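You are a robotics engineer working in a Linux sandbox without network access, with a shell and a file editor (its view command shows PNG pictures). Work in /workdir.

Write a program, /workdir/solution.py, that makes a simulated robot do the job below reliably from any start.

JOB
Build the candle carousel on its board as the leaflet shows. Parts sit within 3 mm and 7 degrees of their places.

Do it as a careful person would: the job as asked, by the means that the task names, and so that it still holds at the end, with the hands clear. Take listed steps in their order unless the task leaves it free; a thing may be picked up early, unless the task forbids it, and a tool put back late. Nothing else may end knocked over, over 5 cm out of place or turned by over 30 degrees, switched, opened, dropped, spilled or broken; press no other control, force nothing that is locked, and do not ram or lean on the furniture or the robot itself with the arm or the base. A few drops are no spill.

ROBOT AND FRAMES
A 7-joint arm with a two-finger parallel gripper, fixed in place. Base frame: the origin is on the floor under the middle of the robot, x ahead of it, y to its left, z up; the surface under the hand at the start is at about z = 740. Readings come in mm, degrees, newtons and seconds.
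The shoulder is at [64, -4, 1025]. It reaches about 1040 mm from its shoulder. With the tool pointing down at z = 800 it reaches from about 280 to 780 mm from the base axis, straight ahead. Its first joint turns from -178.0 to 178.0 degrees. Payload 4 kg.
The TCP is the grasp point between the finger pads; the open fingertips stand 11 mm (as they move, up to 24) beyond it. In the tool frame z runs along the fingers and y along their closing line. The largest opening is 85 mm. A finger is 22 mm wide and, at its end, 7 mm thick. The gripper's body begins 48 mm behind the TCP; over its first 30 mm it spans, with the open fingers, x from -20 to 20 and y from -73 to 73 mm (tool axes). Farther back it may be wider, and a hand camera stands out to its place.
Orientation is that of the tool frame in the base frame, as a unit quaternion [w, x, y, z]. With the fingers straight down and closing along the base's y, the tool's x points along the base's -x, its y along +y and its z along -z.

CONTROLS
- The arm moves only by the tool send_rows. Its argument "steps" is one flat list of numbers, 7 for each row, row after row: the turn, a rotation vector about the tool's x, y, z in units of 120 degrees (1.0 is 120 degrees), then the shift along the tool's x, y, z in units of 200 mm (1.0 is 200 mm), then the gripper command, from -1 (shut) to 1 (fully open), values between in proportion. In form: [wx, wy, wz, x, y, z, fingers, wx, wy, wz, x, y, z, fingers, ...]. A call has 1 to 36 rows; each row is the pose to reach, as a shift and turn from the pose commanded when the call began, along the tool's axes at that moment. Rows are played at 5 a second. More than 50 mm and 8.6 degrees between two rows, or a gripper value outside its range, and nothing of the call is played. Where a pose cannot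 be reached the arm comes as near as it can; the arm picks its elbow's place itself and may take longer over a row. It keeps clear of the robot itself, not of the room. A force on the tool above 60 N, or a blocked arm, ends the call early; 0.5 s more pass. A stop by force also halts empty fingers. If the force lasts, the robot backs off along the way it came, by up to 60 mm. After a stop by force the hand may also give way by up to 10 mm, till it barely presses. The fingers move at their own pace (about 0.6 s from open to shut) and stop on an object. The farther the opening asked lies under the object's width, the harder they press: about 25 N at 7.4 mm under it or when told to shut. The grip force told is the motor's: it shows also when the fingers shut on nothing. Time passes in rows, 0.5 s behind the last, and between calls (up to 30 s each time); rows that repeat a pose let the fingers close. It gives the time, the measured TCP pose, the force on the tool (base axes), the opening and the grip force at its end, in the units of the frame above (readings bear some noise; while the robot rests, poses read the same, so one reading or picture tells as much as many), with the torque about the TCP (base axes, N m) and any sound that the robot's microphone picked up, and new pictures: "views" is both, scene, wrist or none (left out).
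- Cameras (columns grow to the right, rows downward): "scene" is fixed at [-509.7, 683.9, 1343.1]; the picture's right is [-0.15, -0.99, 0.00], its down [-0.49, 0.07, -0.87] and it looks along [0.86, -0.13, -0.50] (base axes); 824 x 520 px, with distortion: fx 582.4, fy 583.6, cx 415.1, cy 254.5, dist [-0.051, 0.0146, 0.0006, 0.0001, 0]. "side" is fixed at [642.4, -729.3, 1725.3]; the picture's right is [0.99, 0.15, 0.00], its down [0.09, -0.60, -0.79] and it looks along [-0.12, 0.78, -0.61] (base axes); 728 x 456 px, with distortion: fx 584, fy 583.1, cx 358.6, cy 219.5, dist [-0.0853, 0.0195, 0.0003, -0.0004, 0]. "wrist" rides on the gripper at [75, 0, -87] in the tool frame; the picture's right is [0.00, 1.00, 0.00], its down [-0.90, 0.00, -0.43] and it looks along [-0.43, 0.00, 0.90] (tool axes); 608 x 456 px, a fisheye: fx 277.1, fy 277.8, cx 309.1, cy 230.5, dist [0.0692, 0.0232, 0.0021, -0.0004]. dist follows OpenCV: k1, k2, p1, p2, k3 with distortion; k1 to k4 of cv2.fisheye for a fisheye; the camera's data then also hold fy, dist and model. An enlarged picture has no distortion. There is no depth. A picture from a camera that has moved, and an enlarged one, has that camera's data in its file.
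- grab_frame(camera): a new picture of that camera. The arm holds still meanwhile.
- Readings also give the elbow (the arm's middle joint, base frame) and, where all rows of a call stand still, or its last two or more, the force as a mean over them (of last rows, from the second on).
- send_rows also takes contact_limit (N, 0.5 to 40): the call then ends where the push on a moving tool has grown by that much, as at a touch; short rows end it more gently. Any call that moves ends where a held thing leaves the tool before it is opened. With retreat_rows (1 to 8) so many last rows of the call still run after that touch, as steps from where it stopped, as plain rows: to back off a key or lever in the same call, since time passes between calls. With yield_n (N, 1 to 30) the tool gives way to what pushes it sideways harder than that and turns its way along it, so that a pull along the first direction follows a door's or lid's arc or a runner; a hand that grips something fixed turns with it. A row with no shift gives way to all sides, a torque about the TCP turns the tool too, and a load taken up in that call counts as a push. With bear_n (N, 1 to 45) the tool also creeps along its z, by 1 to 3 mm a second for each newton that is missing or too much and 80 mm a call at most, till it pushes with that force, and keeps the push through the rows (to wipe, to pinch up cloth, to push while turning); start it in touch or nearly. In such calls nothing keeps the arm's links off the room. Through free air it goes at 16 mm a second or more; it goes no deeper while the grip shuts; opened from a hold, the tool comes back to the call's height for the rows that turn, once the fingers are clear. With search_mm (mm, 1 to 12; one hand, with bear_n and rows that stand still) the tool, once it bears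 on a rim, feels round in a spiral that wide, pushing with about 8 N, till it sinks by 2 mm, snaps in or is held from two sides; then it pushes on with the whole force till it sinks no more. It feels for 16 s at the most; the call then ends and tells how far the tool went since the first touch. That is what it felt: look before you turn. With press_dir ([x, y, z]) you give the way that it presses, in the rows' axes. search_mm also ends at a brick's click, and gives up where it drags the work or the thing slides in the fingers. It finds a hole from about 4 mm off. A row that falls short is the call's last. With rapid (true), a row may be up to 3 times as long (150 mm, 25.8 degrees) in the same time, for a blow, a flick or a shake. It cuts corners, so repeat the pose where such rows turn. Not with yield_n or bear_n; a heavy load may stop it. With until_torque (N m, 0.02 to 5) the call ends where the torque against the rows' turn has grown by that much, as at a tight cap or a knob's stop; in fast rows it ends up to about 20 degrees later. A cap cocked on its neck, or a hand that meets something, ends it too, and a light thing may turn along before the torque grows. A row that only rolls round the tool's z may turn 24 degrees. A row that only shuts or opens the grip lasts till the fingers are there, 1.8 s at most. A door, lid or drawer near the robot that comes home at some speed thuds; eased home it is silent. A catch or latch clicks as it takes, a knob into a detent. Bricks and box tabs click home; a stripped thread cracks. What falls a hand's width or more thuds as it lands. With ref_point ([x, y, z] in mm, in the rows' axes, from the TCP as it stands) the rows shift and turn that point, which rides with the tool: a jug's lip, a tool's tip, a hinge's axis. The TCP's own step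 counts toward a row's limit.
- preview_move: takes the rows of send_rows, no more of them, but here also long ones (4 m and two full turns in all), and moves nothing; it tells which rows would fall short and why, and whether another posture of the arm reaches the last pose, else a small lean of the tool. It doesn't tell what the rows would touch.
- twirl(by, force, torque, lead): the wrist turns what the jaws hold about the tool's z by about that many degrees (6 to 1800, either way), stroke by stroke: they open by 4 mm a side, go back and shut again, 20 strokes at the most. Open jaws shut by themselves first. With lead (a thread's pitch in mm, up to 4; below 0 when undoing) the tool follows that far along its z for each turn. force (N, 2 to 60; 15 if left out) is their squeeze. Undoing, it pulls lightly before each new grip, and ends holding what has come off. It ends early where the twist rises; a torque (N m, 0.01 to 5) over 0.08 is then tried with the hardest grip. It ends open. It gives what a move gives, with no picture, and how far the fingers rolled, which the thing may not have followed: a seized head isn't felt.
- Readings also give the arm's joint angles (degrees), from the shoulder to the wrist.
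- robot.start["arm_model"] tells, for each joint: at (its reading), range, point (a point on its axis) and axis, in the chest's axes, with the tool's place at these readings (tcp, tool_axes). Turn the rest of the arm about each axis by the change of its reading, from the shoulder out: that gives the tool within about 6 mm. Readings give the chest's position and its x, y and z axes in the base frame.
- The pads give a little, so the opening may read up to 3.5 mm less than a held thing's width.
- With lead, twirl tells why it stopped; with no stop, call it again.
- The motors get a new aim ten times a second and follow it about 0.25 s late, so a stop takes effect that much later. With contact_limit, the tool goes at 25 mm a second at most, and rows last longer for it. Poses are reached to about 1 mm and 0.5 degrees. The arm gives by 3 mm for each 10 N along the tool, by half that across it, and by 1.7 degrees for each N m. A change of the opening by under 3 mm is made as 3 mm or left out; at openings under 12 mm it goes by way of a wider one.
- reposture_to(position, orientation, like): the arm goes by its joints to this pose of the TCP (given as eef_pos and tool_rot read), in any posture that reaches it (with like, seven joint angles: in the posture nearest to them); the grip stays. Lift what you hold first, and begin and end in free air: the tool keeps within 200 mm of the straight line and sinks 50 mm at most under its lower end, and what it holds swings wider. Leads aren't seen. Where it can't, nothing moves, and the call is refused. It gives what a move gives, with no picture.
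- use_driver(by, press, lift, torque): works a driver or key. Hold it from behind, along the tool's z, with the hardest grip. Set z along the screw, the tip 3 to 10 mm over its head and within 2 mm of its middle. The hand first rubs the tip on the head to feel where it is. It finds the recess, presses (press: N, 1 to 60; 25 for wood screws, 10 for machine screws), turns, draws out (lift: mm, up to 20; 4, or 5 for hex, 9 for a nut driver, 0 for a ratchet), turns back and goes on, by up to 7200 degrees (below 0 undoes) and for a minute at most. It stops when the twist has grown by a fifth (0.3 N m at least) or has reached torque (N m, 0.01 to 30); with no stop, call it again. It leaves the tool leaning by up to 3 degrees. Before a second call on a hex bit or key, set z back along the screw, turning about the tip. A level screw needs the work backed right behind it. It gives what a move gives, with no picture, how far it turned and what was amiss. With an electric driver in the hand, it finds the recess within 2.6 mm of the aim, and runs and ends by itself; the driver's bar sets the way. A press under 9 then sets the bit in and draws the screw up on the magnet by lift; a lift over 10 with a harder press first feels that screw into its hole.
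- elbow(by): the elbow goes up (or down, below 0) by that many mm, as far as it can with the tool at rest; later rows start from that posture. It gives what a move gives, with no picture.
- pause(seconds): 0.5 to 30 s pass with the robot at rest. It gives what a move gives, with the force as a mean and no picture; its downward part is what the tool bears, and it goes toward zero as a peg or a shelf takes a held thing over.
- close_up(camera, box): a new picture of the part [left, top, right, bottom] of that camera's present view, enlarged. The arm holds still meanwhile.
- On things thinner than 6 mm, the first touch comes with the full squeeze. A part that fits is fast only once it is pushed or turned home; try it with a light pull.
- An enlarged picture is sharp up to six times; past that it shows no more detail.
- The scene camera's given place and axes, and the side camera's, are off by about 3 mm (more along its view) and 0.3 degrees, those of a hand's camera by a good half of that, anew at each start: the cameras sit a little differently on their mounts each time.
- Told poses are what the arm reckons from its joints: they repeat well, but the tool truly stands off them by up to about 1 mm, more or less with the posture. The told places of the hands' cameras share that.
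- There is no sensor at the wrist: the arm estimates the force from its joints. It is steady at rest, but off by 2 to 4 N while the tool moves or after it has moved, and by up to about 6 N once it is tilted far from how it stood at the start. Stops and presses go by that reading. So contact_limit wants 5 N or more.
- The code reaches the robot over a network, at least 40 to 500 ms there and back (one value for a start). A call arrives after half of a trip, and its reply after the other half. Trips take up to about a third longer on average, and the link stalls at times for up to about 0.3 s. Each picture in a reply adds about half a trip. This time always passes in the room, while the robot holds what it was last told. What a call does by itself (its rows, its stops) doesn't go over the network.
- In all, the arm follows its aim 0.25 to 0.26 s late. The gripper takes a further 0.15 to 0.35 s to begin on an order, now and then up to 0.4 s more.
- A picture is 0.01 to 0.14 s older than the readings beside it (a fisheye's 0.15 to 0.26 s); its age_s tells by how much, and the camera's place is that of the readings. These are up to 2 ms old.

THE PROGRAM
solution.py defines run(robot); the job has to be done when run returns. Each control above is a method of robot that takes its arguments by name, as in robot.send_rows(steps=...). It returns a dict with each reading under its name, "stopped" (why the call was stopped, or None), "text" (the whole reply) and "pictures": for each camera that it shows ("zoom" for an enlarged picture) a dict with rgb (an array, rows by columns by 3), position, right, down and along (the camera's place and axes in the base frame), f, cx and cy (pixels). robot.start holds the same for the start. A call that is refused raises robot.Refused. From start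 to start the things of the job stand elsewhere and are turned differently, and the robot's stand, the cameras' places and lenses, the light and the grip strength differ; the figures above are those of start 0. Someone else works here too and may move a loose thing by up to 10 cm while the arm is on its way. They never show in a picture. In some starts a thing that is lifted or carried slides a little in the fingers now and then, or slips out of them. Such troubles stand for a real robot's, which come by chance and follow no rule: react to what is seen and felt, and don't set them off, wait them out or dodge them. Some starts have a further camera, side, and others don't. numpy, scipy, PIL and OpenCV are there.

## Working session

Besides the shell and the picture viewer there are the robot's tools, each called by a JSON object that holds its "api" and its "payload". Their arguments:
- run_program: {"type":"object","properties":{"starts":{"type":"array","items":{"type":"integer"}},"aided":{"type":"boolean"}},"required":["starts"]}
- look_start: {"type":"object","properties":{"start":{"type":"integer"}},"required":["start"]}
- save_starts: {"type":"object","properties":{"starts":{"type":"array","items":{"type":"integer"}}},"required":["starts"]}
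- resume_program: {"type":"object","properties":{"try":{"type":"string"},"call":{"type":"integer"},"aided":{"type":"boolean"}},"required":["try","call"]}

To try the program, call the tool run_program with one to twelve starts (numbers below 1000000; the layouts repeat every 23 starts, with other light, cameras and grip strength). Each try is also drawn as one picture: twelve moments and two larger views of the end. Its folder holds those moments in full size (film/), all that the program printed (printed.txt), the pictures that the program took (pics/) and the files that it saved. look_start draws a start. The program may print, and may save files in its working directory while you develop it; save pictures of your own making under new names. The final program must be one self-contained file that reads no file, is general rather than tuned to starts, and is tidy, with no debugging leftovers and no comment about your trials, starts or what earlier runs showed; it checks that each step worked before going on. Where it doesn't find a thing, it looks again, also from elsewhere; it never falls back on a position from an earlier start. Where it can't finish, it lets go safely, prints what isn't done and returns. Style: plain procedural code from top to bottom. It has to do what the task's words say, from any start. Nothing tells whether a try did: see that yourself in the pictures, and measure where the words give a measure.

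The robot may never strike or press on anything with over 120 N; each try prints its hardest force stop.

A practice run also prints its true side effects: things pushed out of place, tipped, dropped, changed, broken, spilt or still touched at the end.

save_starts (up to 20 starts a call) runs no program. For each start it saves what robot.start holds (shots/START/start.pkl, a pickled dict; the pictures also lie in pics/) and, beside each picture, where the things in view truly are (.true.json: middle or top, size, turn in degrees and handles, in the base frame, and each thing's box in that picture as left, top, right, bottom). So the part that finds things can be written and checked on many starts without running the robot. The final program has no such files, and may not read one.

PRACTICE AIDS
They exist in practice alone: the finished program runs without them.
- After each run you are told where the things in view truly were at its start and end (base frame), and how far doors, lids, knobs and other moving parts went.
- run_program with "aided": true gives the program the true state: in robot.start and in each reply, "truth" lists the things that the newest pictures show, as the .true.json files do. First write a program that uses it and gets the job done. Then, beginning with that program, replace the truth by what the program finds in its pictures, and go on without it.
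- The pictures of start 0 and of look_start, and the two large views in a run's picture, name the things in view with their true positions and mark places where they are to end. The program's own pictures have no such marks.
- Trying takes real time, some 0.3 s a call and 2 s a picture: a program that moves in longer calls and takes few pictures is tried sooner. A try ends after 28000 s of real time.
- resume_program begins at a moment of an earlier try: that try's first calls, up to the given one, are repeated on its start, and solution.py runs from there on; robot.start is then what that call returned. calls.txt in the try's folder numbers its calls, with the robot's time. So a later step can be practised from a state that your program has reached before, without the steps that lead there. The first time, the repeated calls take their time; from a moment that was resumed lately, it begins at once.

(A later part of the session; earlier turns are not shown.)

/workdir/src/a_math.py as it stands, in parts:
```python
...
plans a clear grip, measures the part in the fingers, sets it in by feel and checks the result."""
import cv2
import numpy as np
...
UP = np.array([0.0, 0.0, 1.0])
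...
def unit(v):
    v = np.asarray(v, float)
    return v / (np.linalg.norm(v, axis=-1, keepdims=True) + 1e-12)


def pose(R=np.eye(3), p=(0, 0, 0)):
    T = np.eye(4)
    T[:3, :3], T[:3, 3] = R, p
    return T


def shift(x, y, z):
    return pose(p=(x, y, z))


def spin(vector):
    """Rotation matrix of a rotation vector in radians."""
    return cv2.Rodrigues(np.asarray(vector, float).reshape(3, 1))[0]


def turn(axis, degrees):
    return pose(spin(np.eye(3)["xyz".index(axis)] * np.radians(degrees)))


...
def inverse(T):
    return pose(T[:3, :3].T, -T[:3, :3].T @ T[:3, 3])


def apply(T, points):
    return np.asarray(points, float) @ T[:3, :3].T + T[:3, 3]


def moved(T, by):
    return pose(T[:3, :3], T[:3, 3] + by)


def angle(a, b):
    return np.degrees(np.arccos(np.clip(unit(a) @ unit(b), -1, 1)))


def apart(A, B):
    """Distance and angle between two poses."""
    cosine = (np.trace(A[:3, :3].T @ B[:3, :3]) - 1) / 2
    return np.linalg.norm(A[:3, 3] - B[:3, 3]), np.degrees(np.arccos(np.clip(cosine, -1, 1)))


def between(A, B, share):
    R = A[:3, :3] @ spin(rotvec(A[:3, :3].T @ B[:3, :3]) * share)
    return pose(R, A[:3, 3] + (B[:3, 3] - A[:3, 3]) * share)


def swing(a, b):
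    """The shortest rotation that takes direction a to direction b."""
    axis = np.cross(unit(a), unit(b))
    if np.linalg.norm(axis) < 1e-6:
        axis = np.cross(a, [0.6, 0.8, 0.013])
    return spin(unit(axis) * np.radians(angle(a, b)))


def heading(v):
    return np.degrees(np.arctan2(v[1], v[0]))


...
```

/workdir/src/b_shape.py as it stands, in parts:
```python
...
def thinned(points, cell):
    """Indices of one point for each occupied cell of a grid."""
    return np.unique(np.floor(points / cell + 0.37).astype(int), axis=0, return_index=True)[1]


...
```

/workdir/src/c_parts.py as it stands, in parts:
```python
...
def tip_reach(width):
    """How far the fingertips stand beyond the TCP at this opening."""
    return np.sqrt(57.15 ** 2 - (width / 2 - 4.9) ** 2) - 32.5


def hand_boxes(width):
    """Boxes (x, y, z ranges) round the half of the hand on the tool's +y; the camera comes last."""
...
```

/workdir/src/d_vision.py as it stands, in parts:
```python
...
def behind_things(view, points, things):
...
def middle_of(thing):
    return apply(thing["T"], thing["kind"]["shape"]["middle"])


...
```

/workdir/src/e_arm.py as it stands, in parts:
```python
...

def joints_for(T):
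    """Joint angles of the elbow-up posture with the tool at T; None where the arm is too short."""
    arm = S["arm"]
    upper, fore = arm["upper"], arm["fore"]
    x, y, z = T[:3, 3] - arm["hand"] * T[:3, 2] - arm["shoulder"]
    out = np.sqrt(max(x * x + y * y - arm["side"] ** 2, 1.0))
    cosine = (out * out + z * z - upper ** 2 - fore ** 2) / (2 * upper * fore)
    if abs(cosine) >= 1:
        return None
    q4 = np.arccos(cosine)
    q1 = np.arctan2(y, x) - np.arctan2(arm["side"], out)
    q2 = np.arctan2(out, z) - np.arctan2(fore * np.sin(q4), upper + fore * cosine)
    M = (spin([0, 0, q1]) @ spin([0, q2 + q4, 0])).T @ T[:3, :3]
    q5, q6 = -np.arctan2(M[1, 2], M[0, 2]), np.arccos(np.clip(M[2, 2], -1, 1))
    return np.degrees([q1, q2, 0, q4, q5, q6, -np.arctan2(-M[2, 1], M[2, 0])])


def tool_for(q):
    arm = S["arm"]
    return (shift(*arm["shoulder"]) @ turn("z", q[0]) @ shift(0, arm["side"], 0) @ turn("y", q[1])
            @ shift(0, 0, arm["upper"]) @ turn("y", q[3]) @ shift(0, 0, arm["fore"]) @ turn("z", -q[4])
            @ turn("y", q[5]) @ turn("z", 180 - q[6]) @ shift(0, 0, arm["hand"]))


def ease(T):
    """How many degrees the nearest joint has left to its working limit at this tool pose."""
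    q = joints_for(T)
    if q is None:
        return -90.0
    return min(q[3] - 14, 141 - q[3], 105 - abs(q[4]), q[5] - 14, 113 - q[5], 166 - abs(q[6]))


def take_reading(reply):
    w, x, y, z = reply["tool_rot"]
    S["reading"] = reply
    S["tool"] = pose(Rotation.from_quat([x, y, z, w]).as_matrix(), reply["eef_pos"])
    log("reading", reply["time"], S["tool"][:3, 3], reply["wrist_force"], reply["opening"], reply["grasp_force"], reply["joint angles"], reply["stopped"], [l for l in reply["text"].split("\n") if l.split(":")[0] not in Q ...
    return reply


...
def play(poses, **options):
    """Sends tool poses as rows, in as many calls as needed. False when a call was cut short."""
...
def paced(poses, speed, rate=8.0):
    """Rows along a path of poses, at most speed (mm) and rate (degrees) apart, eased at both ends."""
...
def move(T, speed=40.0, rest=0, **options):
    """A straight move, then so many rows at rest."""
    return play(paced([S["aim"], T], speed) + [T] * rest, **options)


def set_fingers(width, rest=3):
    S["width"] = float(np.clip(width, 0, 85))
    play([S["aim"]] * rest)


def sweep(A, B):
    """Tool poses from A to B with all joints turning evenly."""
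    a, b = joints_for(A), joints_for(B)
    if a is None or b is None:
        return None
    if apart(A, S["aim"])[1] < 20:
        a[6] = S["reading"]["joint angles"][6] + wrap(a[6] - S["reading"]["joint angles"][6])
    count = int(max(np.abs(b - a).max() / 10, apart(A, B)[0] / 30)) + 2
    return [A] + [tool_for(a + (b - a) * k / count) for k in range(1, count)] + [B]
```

View /workdir/v/a.png

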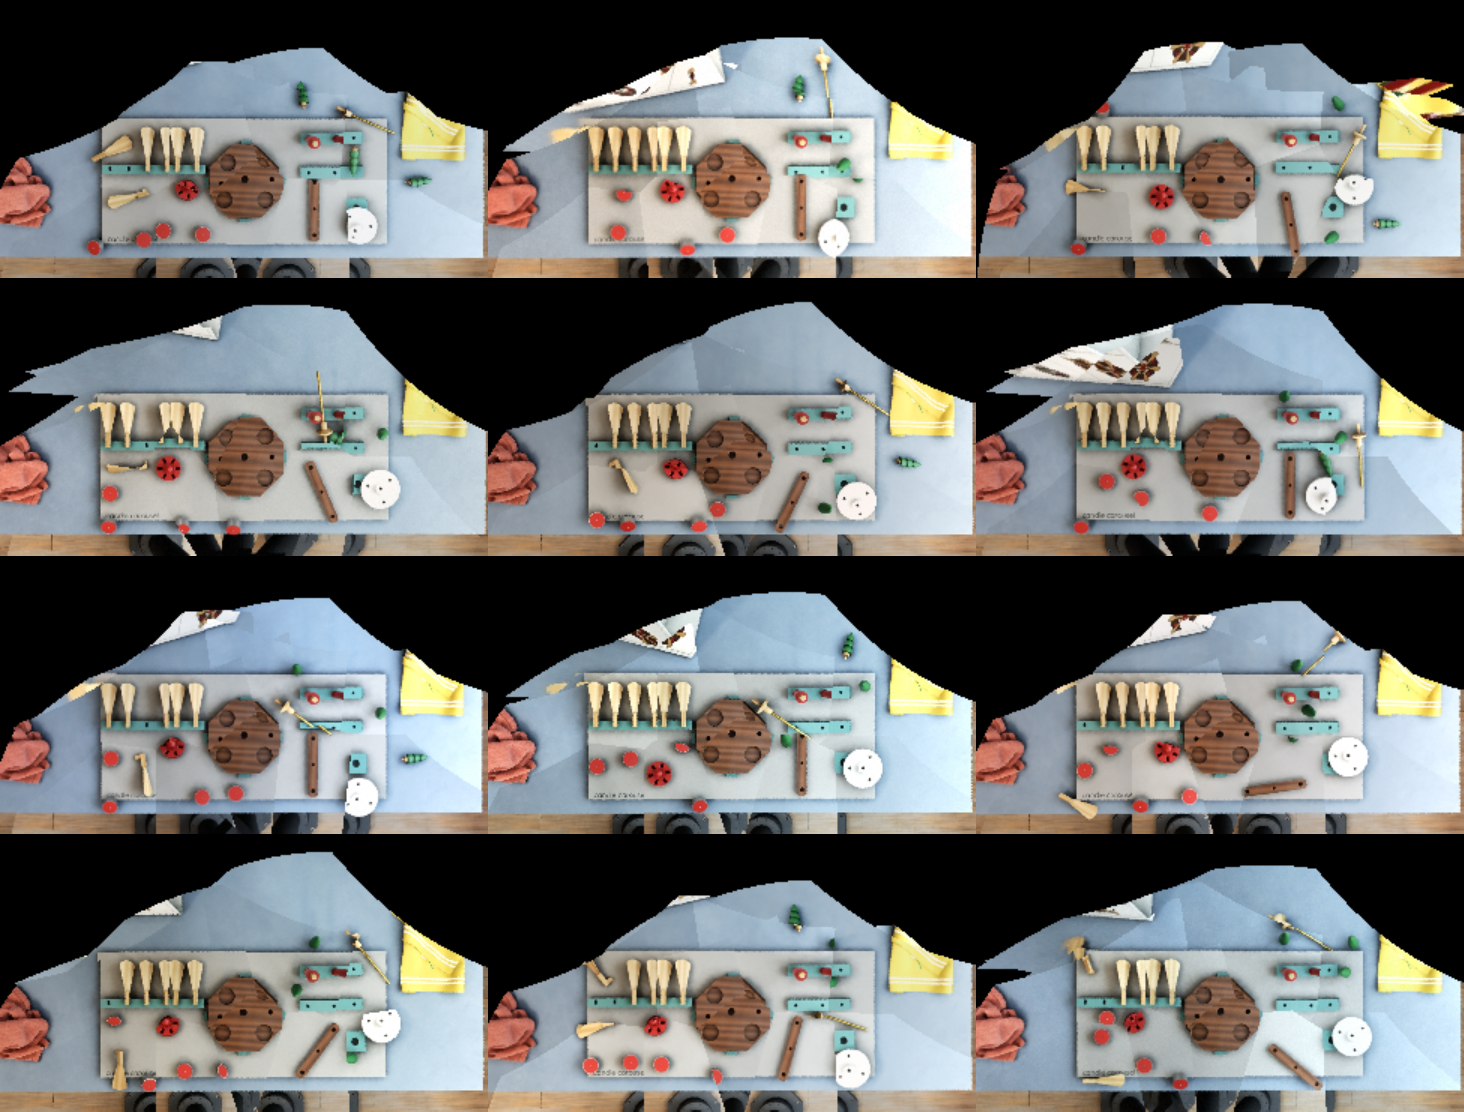

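```bash
cd /workdir; python - <<'E'
import re
p='src/e_arm.py'; s=open(p).read()
a=s.index('def joints_for'); b=s.index('def tool_for')
s=s[:a]+'''def joints_for(T):
    """Joint angles of the elbow-up posture for one tool pose or many; stretched out where the arm is too short."""
    arm = S["arm"]
    upper, fore = arm["upper"], arm["fore"]
    x, y, z = (T[..., :3, 3] - arm["hand"] * T[..., :3, 2] - arm["shoulder"]).T
    out = np.sqrt(np.maximum(x * x + y * y - arm["side"] ** 2, 1.0))
    q4 = np.arccos(np.clip((out * out + z * z - upper ** 2 - fore ** 2) / (2 * upper * fore), -1, 1))
    q1 = np.arctan2(y, x) - np.arctan2(arm["side"], out)
    q2 = np.arctan2(out, z) - np.arctan2(fore * np.sin(q4), upper + fore * np.cos(q4))
    c1, s1, c2, s2 = np.cos(q1), np.sin(q1), np.cos(q2 + q4), np.sin(q2 + q4)
    forearm = np.array([[c1 * c2, s1 * c2, -s2], [-s1, c1, 0 * c1], [c1 * s2, s1 * s2, c2]])
    M = np.einsum("ij...,...jk->ik...", forearm, T[..., :3, :3])
    q5, q6 = -np.arctan2(M[1, 2], M[0, 2]), np.arccos(np.clip(M[2, 2], -1, 1))
    return np.degrees([q1, q2, 0 * q1, q4, q5, q6, -np.arctan2(-M[2, 1], M[2, 0])])


'''+s[b:]
a=s.index('def ease'); b=s.index('def take_reading')
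s=s[:a]+'''def ease(T):
    """How many degrees the nearest joint has left to its working limit at a tool pose."""
    q = joints_for(T)
    return np.min([q[3] - 14, 141 - q[3], 105 - abs(q[4]), q[5] - 14, 113 - q[5], 166 - abs(q[6])], axis=0)


'''+s[b:]
s=s.replace('''    if a is None or b is None:
        return None
''','')
s=s.replace('''def sweep(A, B):''','''def home_in(T, point=(0, 0, 0)):
    """Goes to a near pose and trims the aim until a point that rides with the tool is truly there."""
    for _ in range(3):
        if np.linalg.norm(apply(S["tool"], point) - apply(T, point)) < 0.25 and apart(S["tool"], T)[1] < 0.4:
            break
        move(T @ inverse(S["tool"]) @ S["aim"], 12, rest=2)


def sweep(A, B):''')
s=s.replace("def set_fingers(width, rest=3):","def set_fingers(width, rest=2):")
open(p,'w').write(s)
p='src/a_math.py'; s=open(p).read()
s=s.replace('''    return pose(T[:3, :3], T[:3, 3] + by)
''','''    T = T.copy()
    T[..., :3, 3] += by
    return T
''')
open(p,'w').write(s)
E
cat > src/f_plan.py <<'E'


# ---------------------------------------------------------------- room for the hand

BACK = 45.0  # how far behind a grip the hand stands before and after it
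PICK_TILT, PLACE_TILT = 62.0, 70.0


class Trouble(Exception):
    """A step did not work."""


def others(*these):
    return [t for t in S["things"] if all(t is not this for this in these)]


def loose(kind=None):
    return [t for t in others(S["held"]) if "holds" in t["kind"] and t["seat"] is None
            and (kind is None or t["kind"] is kind)]


def cloud_of(thing):
    return apply(thing["T"], thing["kind"]["cloud"])


def on_board(points):
    return apply(inverse(S["base"]["T"]), points)


def ground(points):
    """Height of the base, the board or the table under points."""
    x, y, _ = np.abs(np.moveaxis(on_board(points), -1, 0))
    level = np.where((x < BOARD[0] + 1) & (y < BOARD[1] + 1), BOARD_TOP, TABLE_TOP)
    return S["base"]["T"][2, 3] + np.where(np.hypot(x, y) < 96, 0.0, level)


def obstacles(things, *places):
    """Points on the things and the fixed surroundings, closely spaced near the given places."""
    cloud = np.vstack([S["room"]] + [cloud_of(t) for t in things])
    cloud = cloud[cloud[:, 2] > ground(cloud) + 0.5]
    near = np.zeros(len(cloud), bool)
    for place in places:
        near |= np.linalg.norm(cloud - place, axis=1) < 90
    rim = apply(S["base"]["T"], S["rim"])
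    return np.vstack([cloud[near], cloud[~near][thinned(cloud[~near], 7.0)], rim])


def swept_boxes(width, spare=0.0, back=0.0):
    """The hand's boxes as it comes in from so far back and shuts by spare, with a margin round its body."""
    boxes, shut = hand_boxes(width + spare), hand_boxes(width)
    boxes[:, [2, 5]] = shut[:, [2, 5]]
    boxes[:, 4] -= back
    boxes[2:5] += [-1, 1, 0, 1, 0, 1]
    boxes[5:] += [-4, 4, 0, 4, -4, 4]
    boxes[5:, 2] = -50
    return boxes


def hand_gap(T, boxes, cloud):
    """How far the points lie from the hand at T, up to 25 mm."""
    P = (cloud - T[:3, 3]) @ T[:3, :3]
    P[:, 1] = np.abs(P[:, 1])
    P = P[(P[:, 2] < 50) & (P[:, 1] < 105) & (np.abs(P[:, 0] - 22) < 105)][:, None]
    return np.maximum(boxes[:, ::2] - P, P - boxes[:, 1::2]).max(2).min(initial=25.0)


def ground_gap(tools, boxes):
    """How far the hand stands over the ground, for one tool pose or many."""
    corners = np.array([(b[i], side * b[3], b[5]) for b in boxes for i in (0, 1) for side in (1, -1)])
    points = corners @ np.swapaxes(tools[..., :3, :3], -1, -2) + tools[..., None, :3, 3]
    return (points[..., 2] - ground(points)).min(-1)


def crowding(gap, wanted):
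    return np.where(gap < 0.8, np.inf, 2.0 * np.clip(1 - gap / wanted, 0, 1) ** 2)


# ---------------------------------------------------------------- choosing grips

def likenesses(kind):
    """The turns that bring a part onto itself."""
    return np.array(kind["twins"] if kind["count"] else [turn("z", a) for a in range(0, 360, 15)])


def grips_of(kind):
    """The ways to hold a part: the tool's pose in the part's frame, the width held and a cost."""
    if "grips" in kind:
        return kind["grips"]
    grips = []
    for hold, a, side in itertools.product(kind["holds"], range(0, 360, 15), (1, -1)):
        width, y, z = hold["width"], side * hold["axis"], spin(hold["axis"] * np.radians(a)) @ X_AXIS
        R = np.c_[np.cross(y, z), y, z]
        if kind["round"] and side < 0 and hold["axis"] is Y_AXIS:
            continue
        flat = hold["points"] @ R
        pads = swept_boxes(width)[:2] + [-1, 1, 0.7, 0, 0, 1]
        rest = np.vstack([swept_boxes(width)[2:], swept_boxes(width + 5, 5, BACK)])
        for depth, aside in itertools.product((5, 6.5, 8, 9.5, 12, 15, 20), (0, -5, 5)):
            tip, x = flat[:, 2].min() + depth, flat[:, 0].mean() + aside
            under = flat[(np.abs(flat[:, 0] - x) < 9.5) & (flat[:, 2] < tip - 1.4)]
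            spread = np.linalg.norm(np.ptp(under, axis=0)) if len(under) else 0
            G = pose(R, R @ [x, flat[:, 1].mean(), tip - tip_reach(width)])
            if spread < 3.5 or hand_gap(G, pads, kind["cloud"]) < 0 or hand_gap(G, rest, kind["cloud"]) < 0.3:
                continue
            end_on = kind["count"] == 0 and angle(apply(G, S["eye"][:3, 3]), UP) < 14
            cost = (hold["cost"] + 5 / (1 + spread) + 0.05 * abs(under[:, 0].mean() - x) + 1.5 * end_on
                    + 0.15 * max(0, 5 - (tip - under[:, 2].mean())))
            turns = range(0, 360 // kind["count"], 15) if kind["count"] > 2 else [0]
            grips += [dict(G=turn("z", t) @ G, width=width, cost=cost) for t in turns]
    kind["grips"] = grips
    return grips


def tilt_cost(down, most):
    """down: the downward part of the tool's z."""
    tilt = np.degrees(np.arccos(np.clip(down, -1, 1)))
    return np.where(tilt > most, np.inf, (tilt / 45) ** 2)


def best_stand(grip, poses, extra, cloud, rise, most, bound=30.0):
    """Of the poses of a part, the one at which the hand can best take it or leave it with this grip.
    Gives the cost, the pose's index and the spare opening; None where none is under the bound."""
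    tools, width = poses @ grip["G"], grip["width"]
    costs = extra + tilt_cost(-tools[:, 2, 2], most)
    open_ones = np.flatnonzero(costs < bound)
    tools, costs = tools[open_ones], costs[open_ones]
    slack = np.min([ease(T) for T in (tools, tools @ shift(0, 0, -BACK), moved(tools, rise * UP))], axis=0)
    costs += np.where(slack < 0, np.inf, 1.5 * np.clip(1 - slack / 20, 0, 1) ** 2) + np.abs(joints_for(tools)[6]) / 500
    best = None
    for spare, surcharge in ((10.0, 0.0), (5.0, 0.6)):
        boxes, shut = swept_boxes(width, spare, BACK), swept_boxes(width)
        least = costs + surcharge + crowding(ground_gap(tools, boxes), 4.0)
        for k in np.argsort(least):
            if least[k] > bound - 0.05:
                break
            gap = hand_gap(tools[k], boxes, cloud)
            for dz in (10, 22, 38, 60):
                if least[k] + crowding(gap, 7.0) < bound:
                    gap = min(gap, hand_gap(moved(tools[k], dz * UP), shut, cloud))
            if least[k] + crowding(gap, 7.0) < bound:
                bound = least[k] + crowding(gap, 7.0)
                best = (bound, open_ones[k], spare)
    return best


def squared_up(thing):
    """The part's pose, a round one turned about its axis so that its y lies level."""
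    T = thing["T"]
    return T if thing["kind"]["count"] else T @ turn("z", heading(T[2]))


def spread_out(kind, targets):
    """Poses and costs of the targets (pose, cost) in all turns that look alike."""
    twins = likenesses(kind)
    return np.concatenate([T @ twins for T, _ in targets]), np.repeat([cost for _, cost in targets], len(twins))


def plan_move(thing, targets, things, rise=30.0):
    """The best way to take a part and leave it at one of the targets (pose, cost); None where there is none."""
    if not targets:
        return None
    kind, grips = thing["kind"], grips_of(thing["kind"])
    starts, (ends, extra) = squared_up(thing) @ likenesses(kind), spread_out(kind, targets)
    pointing = np.array([g["G"][:3, 2] for g in grips])
    own = np.array([g["cost"] for g in grips])
    taking = tilt_cost(-pointing @ starts[:, 2, :3].T, PICK_TILT).min(1)
    leaving = np.min([(tilt_cost(-pointing @ part[:, 2, :3].T, PLACE_TILT) + cost).min(1)
                      for part, (_, cost) in zip(np.split(ends, len(targets)), targets)], axis=0)
    plan, bound, cloud = None, 30.0, None
    for i in np.argsort(own + taking + leaving):
        if own[i] + taking[i] + leaving[i] > bound - 0.2:
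            break
        if cloud is None:
            cloud = obstacles(things, middle_of(thing), thing["T"][:3, 3], *ends[::len(starts), :3, 3])
        take = best_stand(grips[i], starts, 0.0, cloud, 30.0, PICK_TILT, bound - own[i] - leaving[i])
        leave = take and best_stand(grips[i], ends, extra, cloud, rise, PLACE_TILT, bound - own[i] - take[0])
        if leave:
            bound = own[i] + take[0] + leave[0]
            plan = dict(cost=bound, tool=starts[take[1]] @ grips[i]["G"], width=grips[i]["width"], spare=take[2],
                        place=ends[leave[1]] @ grips[i]["G"])  # DBG
            plan = plan  # DBG
    return plan


def free_places(thing):
    """Steady poses (pose, cost) for a part on clear stretches of the board, in easy reach."""
    kind, B = thing["kind"], S["base"]["T"]
    taken = cKDTree(np.vstack([on_board(cloud_of(t))[::3, :2] for t in others(thing)] + [1.0 * S["rim"][:, :2]]))
    spots = np.stack(np.meshgrid(np.arange(-350, 351, 14.0), np.arange(-140, 141, 14.0), [BOARD_TOP]), -1).reshape(-1, 3)
    bother = (np.abs(np.linalg.norm((apply(B, spots) - S["arm"]["shoulder"])[:, :2], axis=1) - 500) / 8
              + np.linalg.norm(spots - on_board(middle_of(thing)), axis=1) / 40)
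    places = []
    for rest in kind["rests"][1:] if kind["name"] == "tree" else kind["rests"]:
        usual = min(angle(rest[2, :3], up) for up in kind["ups"]) < 20
        for yaw in [0] if kind["round"] and abs(rest[2, 2]) > 0.99 else range(0, 360, 45):
            T = turn("z", yaw) @ rest @ shift(*-kind["shape"]["middle"])
            T = moved(T, -apply(T, kind["shape"]["corners"])[:, 2].min() * UP)
            points = apply(T, kind["cloud"])
            points = points[thinned(points[:, :2], 14.0), :2]
            room = taken.query(spots[:, None, :2] + points)[0].min(1)
            k = np.argmax(np.where(room > 18, np.minimum(room, 50) - bother, -np.inf))
            if room[k] > 18:
                places.append((B @ moved(T, spots[k]), 2.0 * (not usual) + max(0, 40 - room[k]) / 30))
    return places


def ways_on(thing, seat):
    """Places to lay a part down: first those from which one move takes it to its seat, then two, then three."""
    places, targets, rise = free_places(thing), [(goal_of(seat), 0.0)], thing["kind"]["sink"] + 15.0
    for _ in range(3):
        plans = [plan_move(dict(thing, T=T), targets, others(thing), rise) for T, _ in places]
        targets, rise = [(T, cost + plan["cost"]) for (T, cost), plan in zip(places, plans) if plan], 30.0
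        places = [place for place, plan in zip(places, plans) if not plan]
        yield targets


def in_the_way(kind, T, but):
    """Loose parts that lie on top of a part at this pose, or in it."""
    points = apply(T, kind["cloud"])
    column = cKDTree(points[:, :2])
    found = []
    for other in loose():
        cloud = cloud_of(other)
        distance, k = column.query(cloud[:, :2], distance_upper_bound=2.0)
        over = cloud[np.isfinite(distance), 2] - points[k[np.isfinite(distance)], 2]
        if other is not but and len(over) > 8 and np.median(over) > 0:
            found.append(other)
    return found


# ---------------------------------------------------------------- going from place to place

def room_at(T, cloud, tree):
    """How much room the hand and what it holds have at a tool pose."""
    boxes = swept_boxes(max(S["width"], S["reading"]["opening"]))
    gap = min(hand_gap(T, boxes, cloud), ground_gap(T, boxes))
    if S["held"]:
        points = S["held"]["kind"]["cloud"]
        points = apply(T @ S["grip"], points[::len(points) // 150 + 1])
        gap = min(gap, tree.query(points, distance_upper_bound=25)[0].min() - 2, (points[:, 2] - ground(points)).min())
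    return gap


def way_up(T, level, cloud, tree):
    """A pose at about that height which a straight move from T reaches with room to spare."""
    least = min(room_at(T, cloud, tree) - 1.5, 5.0)
    outward = unit((T[:3, 3] - S["arm"]["shoulder"]) * [1, 1, 0])
    for way, out in itertools.product((UP, UP - T[:3, 2], -T[:3, 2]), (0, -25, 25, -60, 60, -110)):
        top = moved(T, way * max(level - T[2, 3], 0) / max(way[2], 0.3) + out * outward)
        shares = np.linspace(1, 0, int(apart(T, top)[0] / 12) + 1, endpoint=False)
        if ease(top) > -3 and all(room_at(between(T, top, s), cloud, tree) > least for s in shares):
            return top
    return None


def travel(B, **options):
    """Goes up, across and down to a tool pose, no higher than is needed to pass everything."""
    A = S["aim"]
    cloud = obstacles(others(S["held"]), A[:3, 3], B[:3, 3])
    tree = cKDTree(cloud)
    for level in np.arange(min(A[2, 3], B[2, 3]), S["base"]["T"][2, 3] + 480, 25):
        a, b = way_up(A, level, cloud, tree), way_up(B, level, cloud, tree)
        if a is not None and b is not None and all(room_at(T, cloud, tree) > 16 for T in sweep(a, b)):
            break
    else:
        raise Trouble("no clear way for the hand")
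    speed = 32.0 if S["held"] else 45.0
    log("travel", A[:3, 3], B[:3, 3], level, joints_for(B))  # DBG
    rows = paced([A, a], 25.0) + paced(sweep(a, b), speed) + [b] + paced([b, B], 25.0) + [B] * 2
    if not play(rows, **options):
        raise Trouble("the hand was stopped on its way")
    if abs(S["reading"]["joint angles"][2]) > 20:
        take_reading(S["robot"].elbow(by=200))
        play([S["aim"]] * 2, **options)


def viewpoint(points, distance, unlike=(), skip=None, lean=0.0):
    """A tool pose from which the hand camera sees the points well, and from another side than from
    the places in unlike. lean: the wanted angle between the line of sight and the vertical."""
    middle = (points.min(0) + points.max(0)) / 2
    points = points[::len(points) // 40 + 1]
    near = [t for t in others(skip) if "holds" in t["kind"] and np.linalg.norm(middle_of(t) - middle) < 220]
    ahead = turn("x", 180) @ turn("y", 8) @ shift(*-S["eye"][:3, 3])
    rolls = np.array([turn("z", a) @ ahead for a in range(0, 360, 20)])
    now = joints_for(S["aim"])[:, None]
    tools, costs = [], []
    for tilt, bearing in [(0, 0)] + list(itertools.product((17, 34, 48), range(0, 360, 40))):
        out = turn("z", bearing)[:3, :3] @ turn("y", tilt)[:3, 2]
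        eye = pose(swing(UP, out), middle + distance * out)
        hidden = behind_things(dict(told=eye), points, near).mean()
        alike = sum(max(0, 33 - angle(out, other - middle)) for other in unlike)
        T = eye @ rolls
        slack = ease(T)
        tools.append(T)
        costs.append(4 * hidden + alike / 8 + (abs(tilt - lean) / 35) ** 2 + np.abs(joints_for(T) - now).max(0) / 120
                     + np.where(slack < 2, np.inf, np.clip(1 - slack / 20, 0, 1)))
    tools, costs = np.concatenate(tools), np.concatenate(costs)
    cloud, boxes = obstacles(others(S["held"])), swept_boxes(max(S["width"], S["reading"]["opening"]))
    for k in np.argsort(costs)[:np.isfinite(costs).sum()]:
        if min(hand_gap(tools[k], boxes, cloud), ground_gap(tools[k], boxes)) > 20:
            return tools[k]
    raise Trouble("no place to look from")
E
sed -i 's/^import cv2$/import itertools\n\nimport cv2/' src/a_math.py
python - <<'E'
p='/workdir/src/f_plan.py'; s=open(p).read()
s=s.replace('''spare=take[2],
                        place=ends[leave[1]] @ grips[i]["G"])  # DBG
            plan = plan  # DBG
''','''spare=take[2])
            plan.update(place=ends[leave[1]] @ grips[i]["G"], parts=(own[i], take[0], leave[0]), G=grips[i]["G"])  # DBG
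''')
open(p,'w').write(s)
E
```

```text
(no output)
```

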